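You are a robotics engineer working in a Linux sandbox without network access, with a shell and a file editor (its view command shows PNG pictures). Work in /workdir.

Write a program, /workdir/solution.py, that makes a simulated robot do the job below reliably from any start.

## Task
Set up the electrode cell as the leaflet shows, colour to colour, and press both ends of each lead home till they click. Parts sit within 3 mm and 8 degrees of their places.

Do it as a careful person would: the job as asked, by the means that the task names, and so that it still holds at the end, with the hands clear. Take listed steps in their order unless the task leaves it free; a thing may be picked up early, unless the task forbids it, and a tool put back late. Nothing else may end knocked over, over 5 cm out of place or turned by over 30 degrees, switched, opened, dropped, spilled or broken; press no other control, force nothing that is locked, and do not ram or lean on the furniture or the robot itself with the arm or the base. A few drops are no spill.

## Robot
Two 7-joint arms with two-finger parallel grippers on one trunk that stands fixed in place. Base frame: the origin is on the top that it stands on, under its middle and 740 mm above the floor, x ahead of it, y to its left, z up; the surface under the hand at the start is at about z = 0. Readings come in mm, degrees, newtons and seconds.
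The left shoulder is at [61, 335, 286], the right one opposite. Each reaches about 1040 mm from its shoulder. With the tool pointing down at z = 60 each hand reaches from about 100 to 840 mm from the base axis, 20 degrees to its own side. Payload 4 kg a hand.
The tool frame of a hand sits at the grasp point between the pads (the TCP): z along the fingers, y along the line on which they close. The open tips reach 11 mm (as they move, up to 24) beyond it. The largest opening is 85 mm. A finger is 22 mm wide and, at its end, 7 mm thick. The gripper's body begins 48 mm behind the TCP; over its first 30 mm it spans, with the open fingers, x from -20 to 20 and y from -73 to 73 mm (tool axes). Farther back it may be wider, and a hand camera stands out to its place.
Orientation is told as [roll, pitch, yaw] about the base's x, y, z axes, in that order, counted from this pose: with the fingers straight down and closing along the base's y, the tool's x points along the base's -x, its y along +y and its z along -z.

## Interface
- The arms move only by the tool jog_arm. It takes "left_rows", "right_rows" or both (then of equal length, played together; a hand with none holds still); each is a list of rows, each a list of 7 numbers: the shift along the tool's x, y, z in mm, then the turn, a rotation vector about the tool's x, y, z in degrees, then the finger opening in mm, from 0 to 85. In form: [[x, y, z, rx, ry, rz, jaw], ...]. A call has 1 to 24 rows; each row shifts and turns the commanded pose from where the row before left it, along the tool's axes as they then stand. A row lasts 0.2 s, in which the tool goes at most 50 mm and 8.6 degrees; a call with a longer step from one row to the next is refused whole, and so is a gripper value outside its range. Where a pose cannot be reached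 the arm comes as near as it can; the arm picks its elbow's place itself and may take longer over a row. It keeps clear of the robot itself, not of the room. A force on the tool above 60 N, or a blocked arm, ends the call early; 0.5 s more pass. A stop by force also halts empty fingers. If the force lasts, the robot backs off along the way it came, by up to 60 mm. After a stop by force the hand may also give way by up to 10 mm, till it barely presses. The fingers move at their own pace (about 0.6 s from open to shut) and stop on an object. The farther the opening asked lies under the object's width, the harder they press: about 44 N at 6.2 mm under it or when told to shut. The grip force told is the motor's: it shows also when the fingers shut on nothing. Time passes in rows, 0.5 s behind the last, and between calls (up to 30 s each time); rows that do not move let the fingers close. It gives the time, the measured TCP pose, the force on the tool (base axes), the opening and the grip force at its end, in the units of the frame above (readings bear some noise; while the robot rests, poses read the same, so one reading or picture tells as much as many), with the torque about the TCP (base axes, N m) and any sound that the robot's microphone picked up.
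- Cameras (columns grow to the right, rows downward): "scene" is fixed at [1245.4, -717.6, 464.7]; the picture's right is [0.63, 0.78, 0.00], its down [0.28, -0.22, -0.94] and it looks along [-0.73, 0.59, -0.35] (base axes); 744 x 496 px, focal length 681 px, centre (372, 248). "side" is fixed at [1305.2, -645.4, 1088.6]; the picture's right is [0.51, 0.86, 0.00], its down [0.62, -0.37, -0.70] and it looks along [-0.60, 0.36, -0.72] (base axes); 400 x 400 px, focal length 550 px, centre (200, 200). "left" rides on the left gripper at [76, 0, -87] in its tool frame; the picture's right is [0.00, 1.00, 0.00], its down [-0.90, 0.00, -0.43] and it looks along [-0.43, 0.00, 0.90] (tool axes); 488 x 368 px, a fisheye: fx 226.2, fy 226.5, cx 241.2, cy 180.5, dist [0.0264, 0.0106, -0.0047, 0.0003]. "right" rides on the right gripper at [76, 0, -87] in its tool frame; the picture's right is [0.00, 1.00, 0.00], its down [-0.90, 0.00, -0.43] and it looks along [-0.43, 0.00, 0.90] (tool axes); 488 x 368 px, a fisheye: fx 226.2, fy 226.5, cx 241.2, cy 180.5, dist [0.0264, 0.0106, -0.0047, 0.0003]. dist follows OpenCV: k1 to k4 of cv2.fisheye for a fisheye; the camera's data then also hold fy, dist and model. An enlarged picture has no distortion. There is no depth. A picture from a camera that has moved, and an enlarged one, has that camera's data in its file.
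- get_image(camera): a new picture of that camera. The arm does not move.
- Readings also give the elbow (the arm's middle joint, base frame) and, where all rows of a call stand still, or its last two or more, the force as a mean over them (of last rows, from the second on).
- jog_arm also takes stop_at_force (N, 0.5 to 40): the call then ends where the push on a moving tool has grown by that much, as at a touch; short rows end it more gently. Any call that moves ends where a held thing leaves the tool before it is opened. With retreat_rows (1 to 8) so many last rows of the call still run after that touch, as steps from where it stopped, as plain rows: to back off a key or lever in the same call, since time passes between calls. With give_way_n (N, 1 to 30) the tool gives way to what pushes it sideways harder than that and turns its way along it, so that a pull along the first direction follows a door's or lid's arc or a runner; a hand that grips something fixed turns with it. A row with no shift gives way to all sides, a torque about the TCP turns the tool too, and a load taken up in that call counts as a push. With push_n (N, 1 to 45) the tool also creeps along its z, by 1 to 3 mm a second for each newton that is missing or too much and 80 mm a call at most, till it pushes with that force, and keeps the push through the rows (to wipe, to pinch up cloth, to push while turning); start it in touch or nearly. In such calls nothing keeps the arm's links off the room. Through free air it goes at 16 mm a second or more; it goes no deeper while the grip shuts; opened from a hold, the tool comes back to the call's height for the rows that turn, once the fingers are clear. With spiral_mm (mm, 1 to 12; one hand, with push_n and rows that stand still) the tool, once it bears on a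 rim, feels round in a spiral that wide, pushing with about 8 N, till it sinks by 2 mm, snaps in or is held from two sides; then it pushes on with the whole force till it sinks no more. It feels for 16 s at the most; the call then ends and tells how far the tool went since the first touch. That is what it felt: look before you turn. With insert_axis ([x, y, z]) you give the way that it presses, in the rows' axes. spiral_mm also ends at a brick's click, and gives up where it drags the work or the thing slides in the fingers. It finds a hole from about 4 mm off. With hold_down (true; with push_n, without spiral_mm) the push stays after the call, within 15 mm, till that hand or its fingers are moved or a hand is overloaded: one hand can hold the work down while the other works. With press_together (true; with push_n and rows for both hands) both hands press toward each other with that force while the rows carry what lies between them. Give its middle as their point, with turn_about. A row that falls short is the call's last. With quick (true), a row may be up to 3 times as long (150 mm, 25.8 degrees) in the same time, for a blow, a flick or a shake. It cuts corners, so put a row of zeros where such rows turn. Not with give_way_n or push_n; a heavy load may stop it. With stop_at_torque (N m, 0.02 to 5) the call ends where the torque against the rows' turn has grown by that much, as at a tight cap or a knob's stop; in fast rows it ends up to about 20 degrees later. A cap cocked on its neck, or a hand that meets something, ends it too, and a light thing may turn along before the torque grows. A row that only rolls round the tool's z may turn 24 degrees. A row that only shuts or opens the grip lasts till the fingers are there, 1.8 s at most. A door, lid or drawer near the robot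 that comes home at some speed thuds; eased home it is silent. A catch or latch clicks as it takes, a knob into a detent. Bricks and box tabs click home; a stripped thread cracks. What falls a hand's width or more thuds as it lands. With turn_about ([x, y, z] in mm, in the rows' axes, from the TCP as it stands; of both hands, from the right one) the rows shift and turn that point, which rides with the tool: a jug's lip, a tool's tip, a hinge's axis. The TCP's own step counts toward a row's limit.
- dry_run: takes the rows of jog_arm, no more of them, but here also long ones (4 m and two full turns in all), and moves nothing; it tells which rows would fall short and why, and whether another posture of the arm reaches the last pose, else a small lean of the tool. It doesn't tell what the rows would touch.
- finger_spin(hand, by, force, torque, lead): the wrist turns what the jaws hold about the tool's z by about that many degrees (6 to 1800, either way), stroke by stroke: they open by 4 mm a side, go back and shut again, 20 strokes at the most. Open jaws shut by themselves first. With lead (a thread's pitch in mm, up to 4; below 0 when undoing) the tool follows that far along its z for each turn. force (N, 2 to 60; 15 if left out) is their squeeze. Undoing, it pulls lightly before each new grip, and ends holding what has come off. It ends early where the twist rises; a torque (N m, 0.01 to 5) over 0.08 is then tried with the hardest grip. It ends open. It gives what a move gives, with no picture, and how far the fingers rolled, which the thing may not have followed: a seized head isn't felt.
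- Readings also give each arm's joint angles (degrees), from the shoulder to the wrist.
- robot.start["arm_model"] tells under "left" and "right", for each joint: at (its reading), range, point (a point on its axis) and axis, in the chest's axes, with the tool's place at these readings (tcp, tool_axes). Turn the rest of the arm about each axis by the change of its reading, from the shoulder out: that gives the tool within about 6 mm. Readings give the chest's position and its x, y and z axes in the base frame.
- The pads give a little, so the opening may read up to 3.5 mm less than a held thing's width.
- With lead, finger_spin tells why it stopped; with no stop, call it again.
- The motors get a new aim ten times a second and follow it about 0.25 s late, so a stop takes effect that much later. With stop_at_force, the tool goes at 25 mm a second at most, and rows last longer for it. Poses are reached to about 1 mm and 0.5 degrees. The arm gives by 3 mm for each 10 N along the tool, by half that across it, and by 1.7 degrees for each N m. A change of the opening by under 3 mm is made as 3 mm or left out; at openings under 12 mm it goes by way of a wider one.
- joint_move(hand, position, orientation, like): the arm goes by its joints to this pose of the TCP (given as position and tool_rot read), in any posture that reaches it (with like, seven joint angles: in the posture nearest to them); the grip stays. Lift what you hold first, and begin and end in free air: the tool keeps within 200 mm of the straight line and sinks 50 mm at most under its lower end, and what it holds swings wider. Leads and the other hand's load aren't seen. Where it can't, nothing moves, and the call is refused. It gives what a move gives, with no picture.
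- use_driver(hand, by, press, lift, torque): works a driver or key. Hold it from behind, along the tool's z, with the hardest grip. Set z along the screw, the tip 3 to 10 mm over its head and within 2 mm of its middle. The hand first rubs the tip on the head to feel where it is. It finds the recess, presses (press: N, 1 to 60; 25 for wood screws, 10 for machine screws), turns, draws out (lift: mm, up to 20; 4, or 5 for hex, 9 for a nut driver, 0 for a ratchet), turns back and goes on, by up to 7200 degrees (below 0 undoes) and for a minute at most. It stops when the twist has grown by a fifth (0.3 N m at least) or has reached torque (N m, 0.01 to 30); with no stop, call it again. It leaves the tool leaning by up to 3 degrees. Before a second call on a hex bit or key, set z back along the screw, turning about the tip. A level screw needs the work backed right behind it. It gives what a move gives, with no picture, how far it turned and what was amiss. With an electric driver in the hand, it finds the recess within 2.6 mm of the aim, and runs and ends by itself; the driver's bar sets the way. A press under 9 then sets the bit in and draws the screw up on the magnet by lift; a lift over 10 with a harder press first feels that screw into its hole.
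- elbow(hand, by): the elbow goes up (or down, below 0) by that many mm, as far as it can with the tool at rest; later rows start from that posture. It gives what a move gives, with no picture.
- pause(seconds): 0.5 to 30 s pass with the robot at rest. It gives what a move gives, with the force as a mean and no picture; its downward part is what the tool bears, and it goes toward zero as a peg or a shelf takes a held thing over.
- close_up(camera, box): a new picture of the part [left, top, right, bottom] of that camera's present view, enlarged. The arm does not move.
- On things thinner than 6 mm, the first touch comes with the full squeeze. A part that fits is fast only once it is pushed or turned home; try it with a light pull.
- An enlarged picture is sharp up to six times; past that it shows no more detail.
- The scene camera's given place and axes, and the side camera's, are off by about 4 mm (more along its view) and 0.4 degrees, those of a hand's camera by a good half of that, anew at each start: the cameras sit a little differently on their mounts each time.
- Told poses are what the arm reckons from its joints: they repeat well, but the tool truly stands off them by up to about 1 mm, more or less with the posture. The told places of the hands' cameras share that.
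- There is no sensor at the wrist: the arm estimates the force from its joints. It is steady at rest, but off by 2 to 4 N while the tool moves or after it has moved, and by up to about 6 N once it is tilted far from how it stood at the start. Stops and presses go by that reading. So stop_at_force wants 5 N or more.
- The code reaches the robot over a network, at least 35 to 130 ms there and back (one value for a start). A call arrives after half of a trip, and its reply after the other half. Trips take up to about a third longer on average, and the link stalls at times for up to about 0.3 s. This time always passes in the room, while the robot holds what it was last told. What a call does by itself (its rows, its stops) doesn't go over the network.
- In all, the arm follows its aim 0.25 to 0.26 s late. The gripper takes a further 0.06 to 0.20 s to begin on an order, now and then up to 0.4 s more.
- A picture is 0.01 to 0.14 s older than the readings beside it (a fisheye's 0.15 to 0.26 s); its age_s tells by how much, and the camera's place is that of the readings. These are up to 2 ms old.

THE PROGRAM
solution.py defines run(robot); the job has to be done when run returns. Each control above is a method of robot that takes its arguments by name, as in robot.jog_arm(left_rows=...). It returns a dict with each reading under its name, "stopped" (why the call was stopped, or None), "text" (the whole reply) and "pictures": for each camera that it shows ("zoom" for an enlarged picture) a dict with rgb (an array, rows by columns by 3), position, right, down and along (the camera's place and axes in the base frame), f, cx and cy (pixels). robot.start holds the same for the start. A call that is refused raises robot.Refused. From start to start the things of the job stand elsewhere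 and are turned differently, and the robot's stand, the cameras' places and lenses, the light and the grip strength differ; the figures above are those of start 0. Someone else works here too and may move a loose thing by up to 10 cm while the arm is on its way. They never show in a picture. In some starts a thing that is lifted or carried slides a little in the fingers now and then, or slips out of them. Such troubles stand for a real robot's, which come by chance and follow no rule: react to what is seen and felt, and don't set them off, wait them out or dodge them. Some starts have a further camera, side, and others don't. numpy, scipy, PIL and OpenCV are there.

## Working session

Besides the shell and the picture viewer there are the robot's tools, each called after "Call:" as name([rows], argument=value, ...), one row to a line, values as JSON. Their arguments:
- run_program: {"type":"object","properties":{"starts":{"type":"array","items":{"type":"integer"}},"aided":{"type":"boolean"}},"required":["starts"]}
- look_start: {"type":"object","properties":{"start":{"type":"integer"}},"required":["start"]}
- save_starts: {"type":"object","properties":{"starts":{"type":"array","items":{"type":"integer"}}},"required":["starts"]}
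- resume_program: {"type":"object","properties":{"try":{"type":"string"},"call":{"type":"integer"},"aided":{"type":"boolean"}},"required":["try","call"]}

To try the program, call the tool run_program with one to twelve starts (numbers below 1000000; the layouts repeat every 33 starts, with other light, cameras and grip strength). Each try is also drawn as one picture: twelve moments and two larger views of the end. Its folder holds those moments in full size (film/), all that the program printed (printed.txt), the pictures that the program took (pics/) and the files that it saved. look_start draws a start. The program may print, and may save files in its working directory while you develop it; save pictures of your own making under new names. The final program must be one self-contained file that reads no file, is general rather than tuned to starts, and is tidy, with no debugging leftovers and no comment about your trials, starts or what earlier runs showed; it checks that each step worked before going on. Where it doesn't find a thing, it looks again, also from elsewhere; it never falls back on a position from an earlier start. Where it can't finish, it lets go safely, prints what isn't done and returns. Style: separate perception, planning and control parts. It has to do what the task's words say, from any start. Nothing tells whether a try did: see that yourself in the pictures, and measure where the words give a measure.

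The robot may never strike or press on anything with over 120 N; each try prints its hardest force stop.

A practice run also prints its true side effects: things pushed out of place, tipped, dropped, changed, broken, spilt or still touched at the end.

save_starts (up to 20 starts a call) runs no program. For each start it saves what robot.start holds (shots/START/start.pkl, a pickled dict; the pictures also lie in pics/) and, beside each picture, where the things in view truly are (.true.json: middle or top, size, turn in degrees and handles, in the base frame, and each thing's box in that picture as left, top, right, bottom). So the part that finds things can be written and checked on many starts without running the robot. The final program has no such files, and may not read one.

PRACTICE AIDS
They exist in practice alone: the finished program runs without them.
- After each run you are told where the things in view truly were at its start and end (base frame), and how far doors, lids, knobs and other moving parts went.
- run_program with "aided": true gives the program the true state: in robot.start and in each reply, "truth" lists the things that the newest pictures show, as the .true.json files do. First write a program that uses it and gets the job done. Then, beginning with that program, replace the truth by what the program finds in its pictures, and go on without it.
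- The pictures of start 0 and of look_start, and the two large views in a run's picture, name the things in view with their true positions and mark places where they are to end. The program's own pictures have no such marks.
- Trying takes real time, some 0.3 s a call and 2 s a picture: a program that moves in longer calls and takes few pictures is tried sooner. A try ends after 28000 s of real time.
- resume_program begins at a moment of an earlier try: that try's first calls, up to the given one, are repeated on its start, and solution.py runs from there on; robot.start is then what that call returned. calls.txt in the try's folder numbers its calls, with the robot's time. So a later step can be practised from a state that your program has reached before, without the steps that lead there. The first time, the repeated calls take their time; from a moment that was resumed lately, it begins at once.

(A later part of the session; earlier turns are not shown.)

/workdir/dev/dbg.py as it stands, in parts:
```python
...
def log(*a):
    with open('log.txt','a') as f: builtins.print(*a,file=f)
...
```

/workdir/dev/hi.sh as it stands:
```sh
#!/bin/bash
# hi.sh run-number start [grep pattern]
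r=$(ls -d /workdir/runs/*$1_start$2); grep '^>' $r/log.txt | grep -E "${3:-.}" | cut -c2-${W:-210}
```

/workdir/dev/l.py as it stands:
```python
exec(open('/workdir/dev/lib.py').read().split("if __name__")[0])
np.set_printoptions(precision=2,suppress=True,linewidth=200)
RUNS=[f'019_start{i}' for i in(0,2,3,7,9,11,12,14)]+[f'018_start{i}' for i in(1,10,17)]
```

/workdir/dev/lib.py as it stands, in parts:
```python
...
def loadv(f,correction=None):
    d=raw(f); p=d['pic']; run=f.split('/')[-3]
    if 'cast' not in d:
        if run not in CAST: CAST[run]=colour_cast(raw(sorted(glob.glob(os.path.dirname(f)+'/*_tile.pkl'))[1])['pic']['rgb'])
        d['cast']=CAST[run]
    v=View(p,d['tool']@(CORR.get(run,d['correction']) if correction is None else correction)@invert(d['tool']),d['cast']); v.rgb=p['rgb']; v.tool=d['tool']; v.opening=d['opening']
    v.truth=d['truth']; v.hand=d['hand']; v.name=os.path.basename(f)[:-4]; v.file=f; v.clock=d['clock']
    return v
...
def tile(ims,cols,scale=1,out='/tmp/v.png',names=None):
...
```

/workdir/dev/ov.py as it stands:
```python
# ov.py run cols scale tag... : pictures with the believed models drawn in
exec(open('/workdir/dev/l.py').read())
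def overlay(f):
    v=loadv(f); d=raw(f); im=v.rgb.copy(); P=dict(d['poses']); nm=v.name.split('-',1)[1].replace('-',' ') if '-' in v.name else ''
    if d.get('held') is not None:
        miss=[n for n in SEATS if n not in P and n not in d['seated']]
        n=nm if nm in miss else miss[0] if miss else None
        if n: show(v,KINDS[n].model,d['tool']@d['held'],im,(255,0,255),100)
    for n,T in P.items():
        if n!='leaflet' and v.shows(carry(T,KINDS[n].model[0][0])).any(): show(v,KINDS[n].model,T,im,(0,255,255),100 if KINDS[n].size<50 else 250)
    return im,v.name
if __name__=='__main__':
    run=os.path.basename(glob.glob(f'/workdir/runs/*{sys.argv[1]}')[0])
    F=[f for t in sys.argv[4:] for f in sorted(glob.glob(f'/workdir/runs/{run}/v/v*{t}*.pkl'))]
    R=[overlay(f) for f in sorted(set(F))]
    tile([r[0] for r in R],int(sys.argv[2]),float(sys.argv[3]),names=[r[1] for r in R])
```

Call:
run_program(starts=[0,12,11], aided=true)

```text
start 0: the program ran to its end; ended at 832 s after 514 calls; force stops 0; side effects: none; picture: runs/023_start0/film.png
truly, at the start (base frame, mm): glass cell middle [675.0, -281.0, 30.0], turned 177.0 degrees; stirring magnet middle [312.0, -171.0, 6.0], turned -155.0 degrees; cell lid middle [380.0, -289.0, 11.0], turned 134.0 degrees; green electrode middle [270.0, -76.0, 51.0], turned -32.0 degrees; red electrode middle [202.0, -34.0, 51.0], turned -32.0 degrees; blue electrode middle [304.0, -97.0, 51.0], turned -32.0 degrees; yellow gas tube middle [236.0, -55.0, 52.0], turned -32.0 degrees; green connector middle [736.0, -252.0, 9.0], turned 146.0 degrees; green plug middle [756.0, -300.0, 6.0], turned -123.0 degrees; red connector middle [509.0, -264.0, 8.0], turned 164.0 degrees; red plug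 middle [690.0, -210.0, 6.0], turned -94.0 degrees; blue connector middle [919.0, -57.0, 8.0], turned -164.0 degrees; blue plug middle [847.0, -91.0, 6.0], turned 88.0 degrees; leaflet middle [422.0, 162.0, 133.0], turned 5.0 degrees; potentiostat middle [530.0, -118.0, 56.0], turned 0.0 degrees; electrode holder middle [253.0, -65.0, 27.0], turned -32.0 degrees
truly, at the end (base frame, mm): glass cell middle [455.0, -118.0, 65.0], turned -141.0 degrees; stirring magnet middle [455.0, -118.0, 45.0], turned -162.0 degrees; cell lid middle [456.0, -106.0, 98.0], turned 2.0 degrees; green electrode middle [443.0, -132.0, 106.0], turned -13.0 degrees; red electrode middle [470.0, -132.0, 106.0], turned -105.0 degrees; blue electrode middle [469.0, -105.0, 106.0], turned -77.0 degrees; yellow gas tube middle [442.0, -106.0, 107.0], turned -28.0 degrees; green connector middle [440.0, -131.0, 148.0], turned 151.0 degrees; green plug middle [634.0, -246.0, 6.0], turned 114.0 degrees; red connector middle [467.0, -133.0, 148.0], turned -150.0 degrees; red plug middle [520.0, -205.0, 6.0], turned 139.0 degrees; blue connector middle [863.0, -233.0, 7.0], turned 166.0 degrees; blue plug middle [642.0, -195.0, 48.0], turned 3.0 degrees; red lead middle [476.0, -171.0, 74.0]; green lead middle [478.0, -202.0, 47.0]; potentiostat middle [530.0, -118.0, 56.0], turned 0.0 degrees

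start 12: the program ran to its end; ended at 811 s after 530 calls; force stops 0; side effects: none; picture: runs/023_start12/film.png
truly, at the start (base frame, mm): glass cell middle [194.0, -335.0, 30.0], turned -162.0 degrees; stirring magnet middle [673.0, -262.0, 6.0], turned 145.0 degrees; cell lid middle [368.0, -252.0, 11.0], turned -138.0 degrees; green electrode middle [286.0, -105.0, 51.0], turned -20.0 degrees; red electrode middle [211.0, -78.0, 51.0], turned -20.0 degrees; blue electrode middle [324.0, -119.0, 51.0], turned -20.0 degrees; yellow gas tube middle [249.0, -91.0, 52.0], turned -20.0 degrees; green connector middle [598.0, -283.0, 8.0], turned 94.0 degrees; green plug middle [817.0, -333.0, 6.0], turned -95.0 degrees; red connector middle [517.0, -275.0, 7.0], turned 57.0 degrees; red plug middle [849.0, -195.0, 6.0], turned -160.0 degrees; blue connector middle [733.0, -298.0, 8.0], turned 34.0 degrees; blue plug middle [702.0, -14.0, 6.0], turned 111.0 degrees; leaflet middle [485.0, 191.0, 133.0], turned -6.0 degrees; potentiostat middle [530.0, -118.0, 56.0], turned 0.0 degrees; electrode holder middle [268.0, -98.0, 27.0], turned -20.0 degrees
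truly, at the end (base frame, mm): glass cell middle [455.0, -117.0, 65.0], turned 151.0 degrees; stirring magnet middle [455.0, -121.0, 45.0], turned 167.0 degrees; cell lid middle [455.0, -106.0, 98.0], turned 1.0 degrees; green electrode middle [442.0, -131.0, 106.0], turned -8.0 degrees; red electrode middle [469.0, -131.0, 106.0], turned -153.0 degrees; blue electrode middle [468.0, -104.0, 106.0], turned -26.0 degrees; yellow gas tube middle [442.0, -105.0, 107.0], turned -72.0 degrees; green connector middle [438.0, -130.0, 148.0], turned 165.0 degrees; green plug middle [558.0, -190.0, 48.0], turned 179.0 degrees; red connector middle [466.0, -133.0, 148.0], turned -159.0 degrees; red plug middle [697.0, -212.0, 6.0], turned -156.0 degrees; blue connector middle [465.0, -105.0, 153.0], turned -163.0 degrees; blue plug middle [693.0, -119.0, 6.0], turned 174.0 degrees; red lead middle [572.0, -181.0, 83.0]; blue lead middle [562.0, -166.0, 74.0]; potentiostat middle [530.0, -118.0, 56.0], turned 0.0 degrees

start 11: the program ran to its end; ended at 855 s after 583 calls; force stops 0; side effects: none; picture: runs/023_start11/film.png
truly, at the start (base frame, mm): glass cell middle [693.0, 259.0, 30.0], turned 50.0 degrees; stirring magnet middle [373.0, 182.0, 6.0], turned -122.0 degrees; cell lid middle [789.0, 291.0, 11.0], turned -13.0 degrees; green electrode middle [821.0, 127.0, 51.0], turned -178.0 degrees; red electrode middle [901.0, 130.0, 51.0], turned -178.0 degrees; blue electrode middle [781.0, 126.0, 51.0], turned -178.0 degrees; yellow gas tube middle [861.0, 129.0, 52.0], turned -178.0 degrees; green connector middle [349.0, 326.0, 7.0], turned -10.0 degrees; green plug middle [333.0, 359.0, 6.0], turned 74.0 degrees; red connector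 middle [618.0, 227.0, 7.0], turned -170.0 degrees; red plug middle [270.0, 199.0, 6.0], turned -95.0 degrees; blue connector middle [357.0, 50.0, 7.0], turned -144.0 degrees; blue plug middle [257.0, -2.0, 6.0], turned -104.0 degrees; leaflet middle [688.0, -142.0, 133.0], turned -179.0 degrees; potentiostat middle [570.0, 118.0, 56.0], turned 180.0 degrees; red lead middle [420.0, 218.0, 2.0]
truly, at the end (base frame, mm): glass cell middle [643.0, 104.0, 65.0], turned 37.0 degrees; stirring magnet middle [646.0, 105.0, 45.0], turned -115.0 degrees; cell lid middle [646.0, 92.0, 98.0], turned -167.0 degrees; green electrode middle [654.0, 121.0, 106.0], turned 130.0 degrees; red electrode middle [627.0, 115.0, 106.0], turned 136.0 degrees; blue electrode middle [633.0, 88.0, 106.0], turned -142.0 degrees; yellow gas tube middle [659.0, 94.0, 107.0], turned -157.0 degrees; green connector middle [657.0, 121.0, 148.0], turned 10.0 degrees; green plug middle [460.0, 250.0, 6.0], turned 34.0 degrees; red connector middle [630.0, 120.0, 148.0], turned 69.0 degrees; red plug middle [422.0, 201.0, 6.0], turned -130.0 degrees; blue connector middle [628.0, 92.0, 150.0], turned 136.0 degrees; blue plug middle [446.0, 135.0, 48.0], turned 4.0 degrees; blue lead middle [522.0, 188.0, 67.0]; green lead middle [592.0, 137.0, 87.0]; red lead middle [554.0, 192.0, 46.0]
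```

```bash
cd /workdir; for s in 0 12 11; do W=420 dev/hi.sh 023 $s 'calib '; done; W=170 dev/hi.sh 023 0 | sed -n '/install blue connector \.\.\./,$p' | grep -v share
```

```text
 calib [0.7 0.  1.7] [0.14, -0.05, -0.0] [[456.0, -119.3, 45.6], [456.1, -119.2, 45.7], [455.9, -119.2, 45.2]] [[455.5, -119.5, 46.2], [456.0, -119.3, 46.1], [455.6, -119.1, 46.2]]
 calib [ 0.1  0.9 -1.3] [-0.09, -0.12, -0.02] [[455.2, -118.7, 45.1], [455.0, -118.7, 45.2], [455.1, -118.8, 44.6]] [[455.0, -118.7, 45.7], [455.0, -118.6, 45.9], [454.9, -118.6, 45.7]]
 calib [ 2.   1.4 -0.7] [-0.02, 0.02, -0.02] [[646.3, 117.3, 45.8], [646.3, 117.5, 45.2], [646.1, 117.4, 46.7]] [[646.1, 117.6, 46.0], [645.9, 117.6, 45.8], [646.1, 117.5, 46.2]]
#240 install blue connector ...
 #252 survey  = [4] 
 #258 inspect blue connector = True [922.7 -58.8   6.6]z[-0.27, 0.96, 0.02]y-164.4  true#258 [919, -57, 8] y-164 t90 
 #258 plan_install blue connector = Plan(inf) 
 #258 plan_fetch blue connector = Plan(4.8 tilt -134 G[11.4 20.9 -9.1] to [ 579.8 -360.     7.6]z[0.25, 0.97, 0.02]y165.6) 
  #262 refine blue connector = True [924.  -57.4   6.8]z[-0.28, 0.96, 0.02]y-164.1 d[1.3 1.4 0.2] true#262 [919, -57, 8] y-164 t90 
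     line_up miss [-1.1  0.8 -0.1] lag [ 1.3 -0.7  0.8]
 #267 take blue connector TROUBLE the fingers don't hold the blue connector true#267 [936, -56, 8] y-150 t90
#267 install blue connector TROUBLE the fingers don't hold the blue connector true#267 [936, -56, 8] y-150 t90
#268 install blue connector ...
 #274 inspect blue connector = True [938.9 -56.    7.5]z[-0.52, 0.85, 0.07]y-148.7 d[14.9  1.3  0.7] true#274 [936, -56, 8] y-150 t90 
 #274 plan_install blue connector = Plan(inf) 
 #274 plan_fetch blue connector = Plan(inf) 
 #274 plan_fetch blue connector = Plan(inf) 
#274 install blue connector TROUBLE no plan true#274 [936, -56, 8] y-150 t90
#275 install green connector ...
 #287 survey  = [4] 
 #293 inspect green connector = True [ 739.1 -255.5    8.1]z[0.55, 0.83, 0.11]y144.7  true#293 [736, -251, 9] y146 t84 
 #293 plan_install green connector = Plan(5.6 tilt -90 G[ -6.6  20.2 -10.5] to [ 442.8 -133.2  147.9]z[-0.01, -0.0, 1.0]y149.8) 
  #297 refine green connector = True [ 739.4 -255.2    8.1]z[0.55, 0.83, 0.11]y144.6 d[ 0.3  0.3 -0. ] true#297 [736, -251, 9] y146 t84 
     line_up miss [ 0.3 -0.4 -0. ] lag [0.1 0.6 1. ]
 #303 take green connector  
  #306 in_hand green connector = [-10.5  -0.   21.6]z[-1.0, -0.0, 0.0]y90.0 0.38 
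  #308 refine green electrode = True [ 443.7 -132.5  123.4]z[-0.01, -0.0, 1.0]y-30.1 d[ 0.7  0.6 -0. ] true#308 [443, -132, 106] y-30 t0 
     line_up miss [ 0.1 -0.   0. ] lag [0.9 0.5 0.7]
 #312 insert green connector  
 #316 let_go green connector  [ 443.3 -132.3  145.1]z[-0.04, -0.17, 0.98]y152.0  true#316 [440, -130, 148] y149 t1 
#316 install green connector  [ 443.3 -132.3  145.1]z[-0.04, -0.17, 0.98]y152.0  true#316 [440, -130, 148] y149 t1 
#316 install red connector ...
 #329 survey  = [4] 
 #335 inspect red connector = True [ 513.1 -266.5    7.3]z[0.28, 0.96, -0.0]y163.8  true#335 [509, -264, 8] y164 t90 
 #335 plan_install red connector = Plan(4.7 tilt -75 G[ 8.3 19.3 -4.9] to [ 469.2 -133.6  147.9]z[-0.0, 0.0, 1.0]y-125.4) 
  #340 refine red connector = True [ 513.1 -266.1    7.3]z[0.28, 0.96, -0.0]y163.7 d[0.1 0.4 0. ] true#340 [509, -264, 8] y164 t90 
     line_up miss [-0.   0.2 -0.1] lag [-0.9  0.2 -0.1]
 #346 take red connector  
  #353 in_hand red connector = [-11.4   0.3  18.8]z[-0.96, 0.0, -0.27]y83.4 0.53 
  #355 refine red electrode = True [ 470.5 -133.2  123.4]z[-0.0, 0.0, 1.0]y-110.3 d[ 1.3  0.5 -0. ] true#355 [470, -131, 106] y-113 t0 
     line_up miss [-0.2 -0.7  0. ] lag [-0.4  0.4  0.2]
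 #359 insert red connector  
 #363 let_go red connector  [ 469.8 -132.9  144.3]z[0.07, -0.14, 0.99]y-126.5  true#363 [467, -134, 147] y-150 t0 
#363 install red connector  [ 469.8 -132.9  144.3]z[0.07, -0.14, 0.99]y-126.5  true#363 [467, -134, 147] y-150 t0 
#363 install blue plug ...
 #376 survey  = [4] 
 #382 inspect blue plug = True [850.1 -94.1   6. ]z[0.99, -0.11, 0.02]y35.0  true#382 [847, -91, 6] y86 t90 
 #382 plan_install blue plug = Plan(inf) 
 #382 plan_fetch blue plug = Plan(3.0 tilt 120 G[-22.8   0.4  -8.2] to [ 700.1 -270.4    6.2]z[0.99, -0.11, 0.02]y35.0) 
  #386 refine blue plug = True [850.3 -93.9   6.1]z[0.99, -0.1, 0.02]y35.2 d[0.1 0.2 0. ] true#386 [847, -91, 6] y86 t90 
     line_up miss [ 0.4 -0.2  0.2] lag [0.4 0.7 1.4]
 #392 take blue plug  
  #399 let_go blue plug  [ 699.7 -270.9    6. ]z[0.99, -0.1, 0.02]y40.5  true#399 [697, -269, 6] y86 t90 
 #399 put_down blue plug  
 #405 inspect blue plug = True [ 699.6 -271.5    5.5]z[0.99, -0.1, 0.05]y44.9 d[-0.1 -0.6 -0.6] true#405 [697, -269, 6] y86 t90 
 #405 plan_install blue plug = Plan(3.7 tilt 90 G[-20.4   1.2  13. ] to [ 642.3 -194.5   48.2]z[-0.0, -1.0, 0.0]y-0.2) 
  #409 refine blue plug = True [ 699.4 -271.4    5.5]z[0.99, -0.1, 0.05]y45.0 d[-0.2  0.1  0. ] true#409 [697, -269, 6] y86 t90 
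     line_up miss [-0.1  0.  -0. ] lag [ 0.7  0.2 -0.3]
 #415 take blue plug  
  #418 in_hand blue plug = [-13.6  -0.3  20.5]z[1.0, -0.01, 0.01]y-100.4 0.48 
  #420 refine potentiostat = False [ 530.6 -119.8    0.1]z[-0.0, 0.0, 1.0]y-0.2  true#420 [530, -118, 56] y0 t0 
     line_up miss [-0.3  0.  -0.3] lag [ 1.2 -0.1 -0.3]
 #424 insert blue plug  
 #428 let_go blue plug  [ 642.7 -195.2   48.8]z[0.01, -1.0, 0.02]y-9.8  true#428 [642, -195, 48] y4 t91 
#428 install blue plug  [ 642.7 -195.2   48.8]z[0.01, -1.0, 0.02]y-9.8  true#428 [642, -195, 48] y4 t91 cpu3
#428 install green plug ...
 #440 survey  = [4] 
 #446 inspect green plug = True [ 632.2 -248.9    6.1]z[-0.91, -0.41, 0.02]y140.3  true#446 [634, -246, 6] y114 t90 
 #446 plan_install green plug = Plan(3.2 tilt -75 G[-22.2  -1.    9. ] to [ 558.3 -194.2   48.1]z[-0.0, -1.0, 0.0]y179.8) 
  #450 refine green plug = True [ 631.9 -248.9    6.1]z[-0.91, -0.41, 0.02]y140.4 d[-0.3  0.1  0. ] true#450 [634, -246, 6] y114 t90 
     line_up miss [-0.   4.2  0.4] lag [-1.  -3.  -0.3]
 #453 take green plug TROUBLE the fingers don't get round the green plug true#453 [634, -246, 6] y114 t90
#453 install green plug TROUBLE the fingers don't get round the green plug true#453 [634, -246, 6] y114 t90
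#454 install green plug ...
 #460 inspect green plug = True [ 631.9 -249.     4.8]z[-0.91, -0.4, 0.04]y157.6 d[ 0.  -0.1 -1.3] true#460 [634, -246, 6] y114 t90 
 #460 plan_install green plug = Plan(3.0 tilt -75 G[-22.   -0.9   8.9] to [ 558.3 -194.2   48.1]z[-0.0, -1.0, 0.0]y179.8) 
  #464 refine green plug = True [ 632.2 -248.9    4.8]z[-0.92, -0.39, 0.04]y157.0 d[0.3 0.1 0. ] true#464 [634, -246, 6] y114 t90 
     line_up miss [0.  4.8 0.4] lag [-1.4 -3.  -0.5]
 #467 take green plug TROUBLE the fingers don't get round the green plug true#467 [634, -246, 6] y114 t90
#467 install green plug TROUBLE the fingers don't get round the green plug true#467 [634, -246, 6] y114 t90
#468 install red plug ...
 #480 survey  = [4] 
 #486 inspect red plug = True [ 506.6 -195.4    5.9]z[-0.84, -0.55, 0.03]y-96.0  true#486 [508, -192, 6] y125 t88 
 #486 plan_install red plug = Plan(inf) 
 #486 plan_fetch red plug = Plan(2.8 tilt -90 G[-20.3   5.1  12.3] to [ 520.1 -269.8    6.1]z[-0.84, -0.55, 0.03]y-96.0) 
  #490 refine red plug = True [ 506.6 -195.5    5.9]z[-0.84, -0.54, 0.03]y-96.4 d[-0.1 -0.   0. ] true#490 [508, -192, 6] y125 t88 
 #492 take red plug TROUBLE something is in the hand's way true#492 [508, -192, 6] y125 t88
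#492 install red plug TROUBLE something is in the hand's way true#492 [508, -192, 6] y125 t88
#493 install red plug ...
 #499 inspect red plug = True [ 506.5 -195.1    5.9]z[-0.83, -0.55, 0.01]y146.2 d[-0.1  0.3 -0. ] true#499 [508, -192, 6] y125 t88 
 #499 plan_install red plug = Plan(inf) 
 #499 plan_fetch red plug = Plan(3.0 tilt -90 G[-20.6   3.1  10.4] to [ 520.1 -269.8    6.1]z[-0.83, -0.55, 0.01]y146.2) 
  #503 refine red plug = True [ 506.4 -195.4    5.9]z[-0.84, -0.54, 0.01]y145.7 d[-0.1 -0.3  0. ] true#503 [508, -192, 6] y125 t88 
     line_up miss [-0.2 -0.2  0. ] lag [-0.4  0.6  0.3]
 #509 take red plug  
 #509 put_down red plug TROUBLE the hand finds no way true#509 [508, -192, 42] y144 t89
#509 install red plug TROUBLE the hand finds no way true#509 [508, -192, 42] y144 t89
#513 let_go red plug  [ 508.4 -193.2   40.7]z[-0.6, -0.8, 0.01]y161.9  true#513 [520, -205, 6] y139 t90 
 end cpu 29 clock 831.8
```

View /workdir/runs/023_start0/film.png

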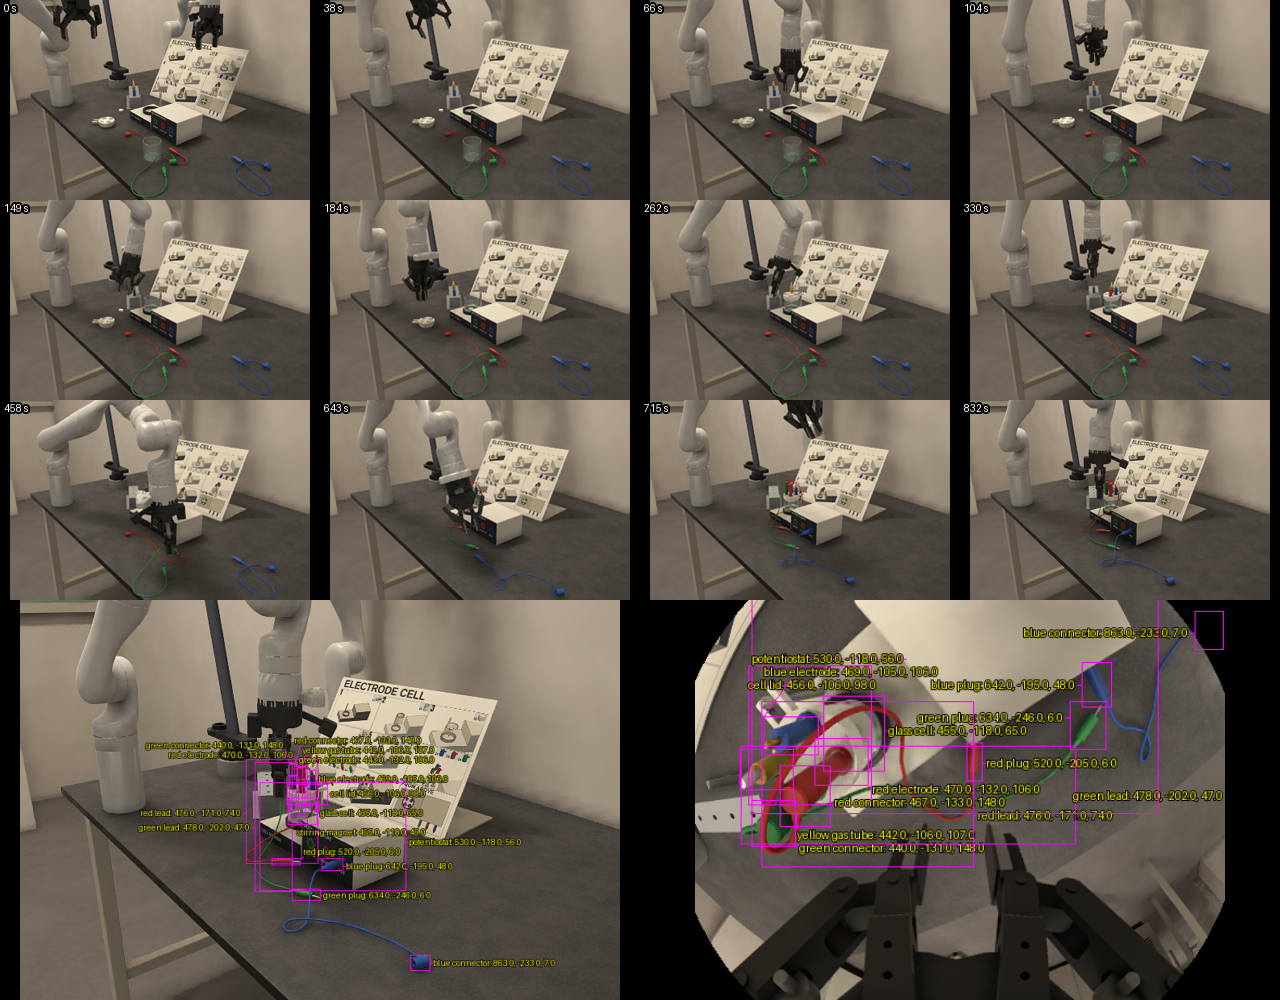

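```bash
cd /workdir; cat > dev/lo.sh <<'E'
#!/bin/bash
# lo.sh run start first last
r=$(ls -d /workdir/runs/*$1_start$2); awk -v a=$3 -v b=$4 '{if(match($0,/#[0-9]+/)){n=substr($0,RSTART+1,RLENGTH-1)+0} if(n>=a&&n<=b)print}' $r/log.txt | sed -e "s/'stop_at_force'/saf/; s/the force on the tool changed by as much as was asked; the.*backed//; s/jog_a //; s/stopped in row/STOP/" | cut -c1-${W:-230}
E
chmod +x dev/lo.sh; dev/lo.sh 023 0 309 316;  dev/lo.sh 023 0 421 425; dev/lo.sh 023 0 451 453; dev/lo.sh 023 0 491 492; W=170 dev/hi.sh 023 11 | sed -n '/install blue connector \.\.\./,$p' | grep -E 'TROUBLE|let_go|plan_|in_hand|line_up' | cut -c1-150
```

```text
  #309 t466.2 r2 [438.0, -154.1, 156.0] [-172, -90, -110] F [0.5, 1.2, 2.6] o 14.3 {saf: 6.0} 
  #310 t467.3 r2 [439.1, -153.6, 150.1] [-174, -90, -108] F [0.8, 0.8, 1.8] o 14.3 {saf: 6.0} 
>     line_up miss [ 0.1 -0.   0. ] lag [0.9 0.5 0.7]
  #311 t469.4 r9 [439.1, -153.4, 142.1] [-166, -90, -116] F [0.1, 0.1, 1.5] o 14.3 {saf: 6.0} ["STOP 7 (right hand): the force on the tool changed by as much as was asked; the commanded pose now lies on the row's line, as far alon
  #312 t488.0 r2 [439.9, -151.4, 130.9] [-176, -80, -104] F [1.3, 1.1, 2.0] o 13.9 {'push_n': 25, 'spiral_mm': 4, 'insert_axis': [1.0, -0.0, -0.0]} ['the right tool went since the first touch: [0.5, 1.4, -9.9]', 'heard: snap', 'ST
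> #312 insert green connector  
  #313 t488.9 r1 [439.9, -151.3, 130.8] [-176, -80, -104] F [1.4, 1.0, 2.5] o 13.9  
  #314 t490.1 r1 [439.7, -151.4, 130.0] [-176, -80, -104] F [-0.1, -0.7, 1.7] o 20.8  
  #315 t491.4 r3 [436.0, -171.2, 126.5] [-176, -80, -104] F [2.2, 1.2, 2.6] o 20.8  
  #316 t492.2 r1 [431.2, -200.0, 121.0] [-176, -80, -104] F [-0.6, 1.3, 1.6] o 20.8  
> #316 let_go green connector  [ 443.3 -132.3  145.1]z[-0.04, -0.17, 0.98]y152.0  true#316 [440, -130, 148] y149 t1 
>#316 install green connector  [ 443.3 -132.3  145.1]z[-0.04, -0.17, 0.98]y152.0  true#316 [440, -130, 148] y149 t1 
>#316 install red connector ...
  #421 t674.6 r2 [638.6, -230.8, 69.1] [-7, 0, 89] F [1.7, -1.2, -1.5] o 12.1 {saf: 6.0} 
  #422 t675.7 r2 [639.3, -224.9, 68.3] [-7, 0, 90] F [1.9, -2.6, -2.6] o 12.1 {saf: 6.0} 
>     line_up miss [-0.3  0.  -0.3] lag [ 1.2 -0.1 -0.3]
  #423 t678.9 r11 [639.6, -210.7, 67.5] [-7, 1, 89] F [2.9, -3.1, -0.4] o 12.1 {saf: 6.0} ["STOP 11 (right hand): the force on the tool changed by as much as was asked; the commanded pose now lies on the row's line, as far along a
  #424 t696.1 r2 [640.9, -208.1, 69.7] [-4, 2, 90] F [1.0, -10.2, -1.7] o 11.5 {'push_n': 26, 'spiral_mm': 4, 'insert_axis': [-1.0, 0.01, -0.02]} ['the right tool went since the first touch: [1.5, 2.7, 1.8]']
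> #424 insert blue plug  
  #425 t697.0 r1 [640.9, -208.1, 69.7] [-4, 2, 90] F [1.0, -10.1, -1.7] o 11.5  
  #451 t739.5 r5 [617.4, -248.7, 63.8] [0, 14, -156] F [1.6, -2.2, -1.7] o 20.5 {saf: 6.0} 
  #452 t741.0 r4 [620.0, -250.3, 47.9] [0, 14, -156] F [2.8, 0.3, -2.4] o 20.5 {saf: 6.0} 
>     line_up miss [-0.   4.2  0.4] lag [-1.  -3.  -0.3]
  #453 t743.2 r8 [624.3, -247.5, 27.8] [0, 14, -156] F [2.7, -1.1, 0.5] o 20.5 {saf: 6.0} 
> #453 take green plug TROUBLE the fingers don't get round the green plug true#453 [634, -246, 6] y114 t90
>#453 install green plug TROUBLE the fingers don't get round the green plug true#453 [634, -246, 6] y114 t90
  #491 t799.9 r5 [501.2, -197.5, 62.4] [0, -1, -126] F [3.5, -1.6, -2.1] o 30.4 {saf: 6.0} 
  #492 t801.2 r4 [500.1, -198.7, 58.5] [0, -1, -126] F [1.4, -2.6, -0.6] o 30.4 {saf: 6.0} ["STOP 3 (right hand): the force on the tool changed by as much as was asked; the commanded pose now lies on the row's line, as far along a
> #492 take red plug TROUBLE something is in the hand's way true#492 [508, -192, 6] y125 t88
>#492 install red plug TROUBLE something is in the hand's way true#492 [508, -192, 6] y125 t88
 #266 plan_install blue connector = Plan(3.7 tilt -75 G[-5.2 20.4 -4.9] to [633.8 103.4 148. ]z[-0.0, 0.01, 1.0]y120.0) 
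     line_up miss [ 0.5  0.7 -0.1] lag [-0.3 -1.9  1.6]
  #280 in_hand blue connector = [-10.4   0.2  19.4]z[-0.97, -0.0, -0.26]y94.0 0.50 
     line_up miss [ 0.3  0.3 -0. ] lag [ 0.9 -0.8  0.3]
 #290 let_go blue connector  [635.6 103.7 149.4]z[-0.01, -0.0, 1.0]y120.1  true#290 [627, 105, 149] y152 t4 
 #309 plan_install green connector = Plan(6.3 tilt 75 G[ 3.9 20.6 -4.9] to [660.5 129.9 147.2]z[0.0, 0.01, 1.0]y4.8) 
     line_up miss [-0.1 -0.7 -0.2] lag [0.8 0.1 3. ]
  #322 in_hand green connector = [10.1 -0.2 18.7]z[0.96, 0.0, -0.27]y-92.9 0.64 
     line_up miss [-0.8  0.4 -0. ] lag [1.2 0.7 3. ]
 #332 let_go green connector  [659.7 129.7 131.1]z[0.02, 0.17, 0.98]y3.3  true#332 [663, 129, 148] y-11 t0 
 #350 plan_install red connector = Plan(5.6 tilt 45 G[-8.5 17.8  3.2] to [633.7 129.  148.2]z[-0.0, 0.01, 1.0]y39.1) 
     line_up miss [ 0.3  0.1 -0. ] lag [-0.2  1.3  0.7]
  #365 in_hand red connector = [11.2 -0.2 16.3]z[0.71, -0.0, -0.7]y-71.6 0.56 
     line_up miss [0.9 0.2 0. ] lag [-1.1  0.7  0.9]
 #375 let_go red connector  [635.4 132.5 134.4]z[-0.15, 0.08, 0.98]y39.8  true#375 [635, 135, 148] y54 t3 
 #396 plan_install blue plug = Plan(2.7 tilt -75 G[-21.8   0.7   8.9] to [459.3 192.6  47.9]z[0.0, 1.0, 0.0]y179.8) 
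     line_up miss [-0.4 -0.2  0.1] lag [-0.1 -0.6 -0.3]
  #409 in_hand blue plug = [ 4.  -0.1 23.6]z[-0.97, -0.0, -0.25]y173.3 0.66 
     line_up miss [-0.4  0.   0.2] lag [-0.4 -1.3 -0.6]
 #419 let_go blue plug  [449.2 134.2  48.9]z[-0.08, 0.99, 0.14]y166.0  true#419 [446, 135, 48] y5 t91 
#464 install green plug TROUBLE the green plug isn't found true#464 [461, 251, 6] y33 t90
 #483 plan_install green plug = Plan(4.2 tilt 90 G[-20.4   1.2  13. ] to [542.9 191.8  47.9]z[0.0, 1.0, 0.0]y108.6) 
     line_up miss [-0.1 -8.8  0.2] lag [1.1 3.  1.8]
 #490 take green plug TROUBLE the fingers don't get round the green plug true#490 [459, 250, 6] y34 t90
#490 install green plug TROUBLE the fingers don't get round the green plug true#490 [459, 250, 6] y34 t90
#539 install red plug TROUBLE the red plug isn't found true#539 [422, 201, 6] y-130 t90
#582 install red plug TROUBLE the red plug isn't found true#582 [422, 201, 6] y-130 t90
```

```bash
cd /workdir; grep -h -A1 -B1 "push_n" runs/023_start11/log.txt runs/023_start12/log.txt | cut -c1-420 | sed -e "s/'stop_at_force'/saf/; s/the force on the tool changed by as much as was asked.*//"
```

```text
  #219 t294.1 jog_a l24 [632.2, 142.3, 141.7] [-1, 45, 94] F [0.4, -0.4, 1.4] o 11.6 {saf: 6.0} ["stopped in row 24 (left hand): 
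  #220 t311.2 jog_a l2 [632.4, 140.5, 141.2] [-1, 45, 93] F [4.1, 2.0, 6.2] o 11.6 {'push_n': 8, 'spiral_mm': 4, 'insert_axis': [-0.7, 0.01, 0.71]} ['the left tool went since the first touch: [0.1, -2.1, -0.5]']
> #220 insert red electrode  
--
  #285 t401.4 jog_a l9 [618.7, 89.0, 147.0] [-3, -75, 46] F [1.1, 1.0, 1.5] o 14.3 {saf: 6.0} ["stopped in row 9 (left hand): 
  #286 t418.5 jog_a l2 [620.4, 88.6, 144.3] [-2, -75, 47] F [0.2, 2.2, 6.0] o 14.3 {'push_n': 25, 'spiral_mm': 4, 'insert_axis': [0.97, 0.0, 0.25]} ['the left tool went since the first touch: [1.2, -0.2, -2.5]']
> #286 insert blue connector  
--
  #327 t478.0 jog_a l9 [661.9, 150.4, 148.7] [1, 75, 84] F [2.7, -1.1, 2.8] o 15.0 {saf: 6.0} ["stopped in row 6 (left hand): 
  #328 t483.1 jog_a l2 [662.0, 149.2, 122.8] [-2, 84, 81] F [4.0, -2.0, 4.1] o 11.9 {'push_n': 25, 'spiral_mm': 4, 'insert_axis': [-0.97, -0.0, 0.26]} ['the left tool went since the first touch: [0.2, -1.6, -25.0]', 'heard: snap', 'stopped in row 2 (left hand): it sank and bears again, or is held from two sides; the commanded pose is now the measured one']
> #328 insert green connector  
--
  #370 t544.0 jog_a l9 [616.0, 139.1, 157.4] [1, 46, 155] F [0.8, -1.2, 0.5] o 15.0 {saf: 6.0} ["stopped in row 7 (left hand): 
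  #371 t562.7 jog_a l2 [617.4, 140.7, 134.4] [1, 55, 156] F [1.5, 2.7, 3.4] o 11.6 {'push_n': 25, 'spiral_mm': 4, 'insert_axis': [-0.71, -0.0, 0.7]} ['the left tool went since the first touch: [0.3, 2.1, -22.0]', 'heard: snap', 'stopped in row 2 (left hand): it sank and bears again, or is held from two sides; the commanded pose is now the measured one']
> #371 insert red connector  
--
  #414 t621.0 jog_a l11 [465.6, 211.5, 68.2] [19, 14, 95] F [-0.5, 1.5, -0.1] o 11.9 {saf: 6.0} ["stopped in row 7 (left hand): 
  #415 t629.3 jog_a l2 [456.5, 141.6, 70.4] [21, 5, 100] F [0.1, 18.9, 0.7] o 10.9 {'push_n': 26, 'spiral_mm': 4, 'insert_axis': [0.97, 0.0, 0.25]} ['the left tool went since the first touch: [-9.2, -69.5, 2.4]', 'heard: snap']
> #415 insert blue plug  
--
  #310 t434.3 jog_a r9 [469.9, -125.9, 152.4] [0, -60, 92] F [1.4, 2.3, 3.8] o 15.1 {saf: 6.0} ["stopped in row 7 (right hand): 
  #311 t451.4 jog_a r2 [470.7, -126.9, 150.7] [-1, -60, 93] F [0.7, 5.2, 11.0] o 14.8 {'push_n': 25, 'spiral_mm': 4, 'insert_axis': [0.87, 0.0, 0.5]} ['the right tool went since the first touch: [0.3, -0.9, -1.7]']
> #311 insert blue connector TROUBLE the blue connector doesn't go in true#311 [467, -107, 151] y176 t1
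--
  #356 t518.4 jog_a r9 [437.1, -150.9, 142.1] [79, 90, -27] F [0.9, 4.5, 5.1] o 14.8 {saf: 6.0} ["stopped in row 9 (right hand): 
  #357 t532.2 jog_a r2 [435.9, -146.1, 131.3] [176, 81, 69] F [2.8, 3.2, 6.9] o 14.8 {'push_n': 25, 'spiral_mm': 4, 'insert_axis': [-1.0, 0.0, 0.0]} ['the right tool went since the first touch: [-1.1, 3.9, -10.5]', 'heard: snap', 'stopped in row 2 (right hand): it sank and bears again, or is held from two sides; the commanded pose is now the measured one']
> #357 insert green connector  
--
  #406 t615.1 jog_a r9 [479.6, -150.9, 147.5] [0, 75, -59] F [1.1, 1.8, 1.8] o 15.1 {saf: 6.0} ["stopped in row 9 (right hand): 
  #407 t630.9 jog_a r2 [480.6, -147.9, 138.1] [0, 84, -57] F [1.5, 3.5, 4.7] o 14.8 {'push_n': 25, 'spiral_mm': 4, 'insert_axis': [-0.96, -0.0, 0.27]} ['the right tool went since the first touch: [0.9, 3.2, -9.6]', 'heard: snap', 'stopped in row 2 (right hand): it sank and bears again, or is held from two sides; the commanded pose is now the measured one']
> #407 insert red connector  
--
  #468 t718.8 jog_a r11 [561.4, -208.4, 69.4] [-10, 14, -93] F [1.5, 2.6, 1.2] o 11.5 {saf: 6.0} ["stopped in row 8 (right hand): 
  #469 t727.1 jog_a r2 [561.4, -198.2, 70.6] [-12, 11, -94] F [1.3, 1.8, -1.7] o 11.5 {'push_n': 26, 'spiral_mm': 4, 'insert_axis': [0.97, -0.01, 0.26]} ['the right tool went since the first touch: [-0.1, 8.9, 0.7]', 'heard: snap', 'stopped in row 2 (right hand): it sank and bears again, or is held from two sides; the commanded pose is now the measured one']
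> #469 insert green plug  
```

```bash
cd /workdir; cat > /tmp/t.py <<'E'
exec(open('/workdir/dev/ov.py').read().split("if __name__")[0])
R=[]
for s in(0,12,11):
    d=f'/workdir/runs/023_start{s}/v/'
    F=sorted(glob.glob(d+'*in_hand*-connector*')+glob.glob(d+'*in_hand*-plug*'))
    A=sorted(glob.glob(d+'*'))
    for f in F[-3:]: R+=[overlay(f),overlay(A[A.index(f)+1])]
M=[loadv(f) for s in(0,12,11) for f in glob.glob(f'/workdir/runs/023_start{s}/v/*install-magnet*')]
tile([r[0] for r in R]+[m.rgb for m in M],6,.52,names=[r[1] for r in R]+['m']*len(M))
E
python /tmp/t.py
```

```text
(no output)
```

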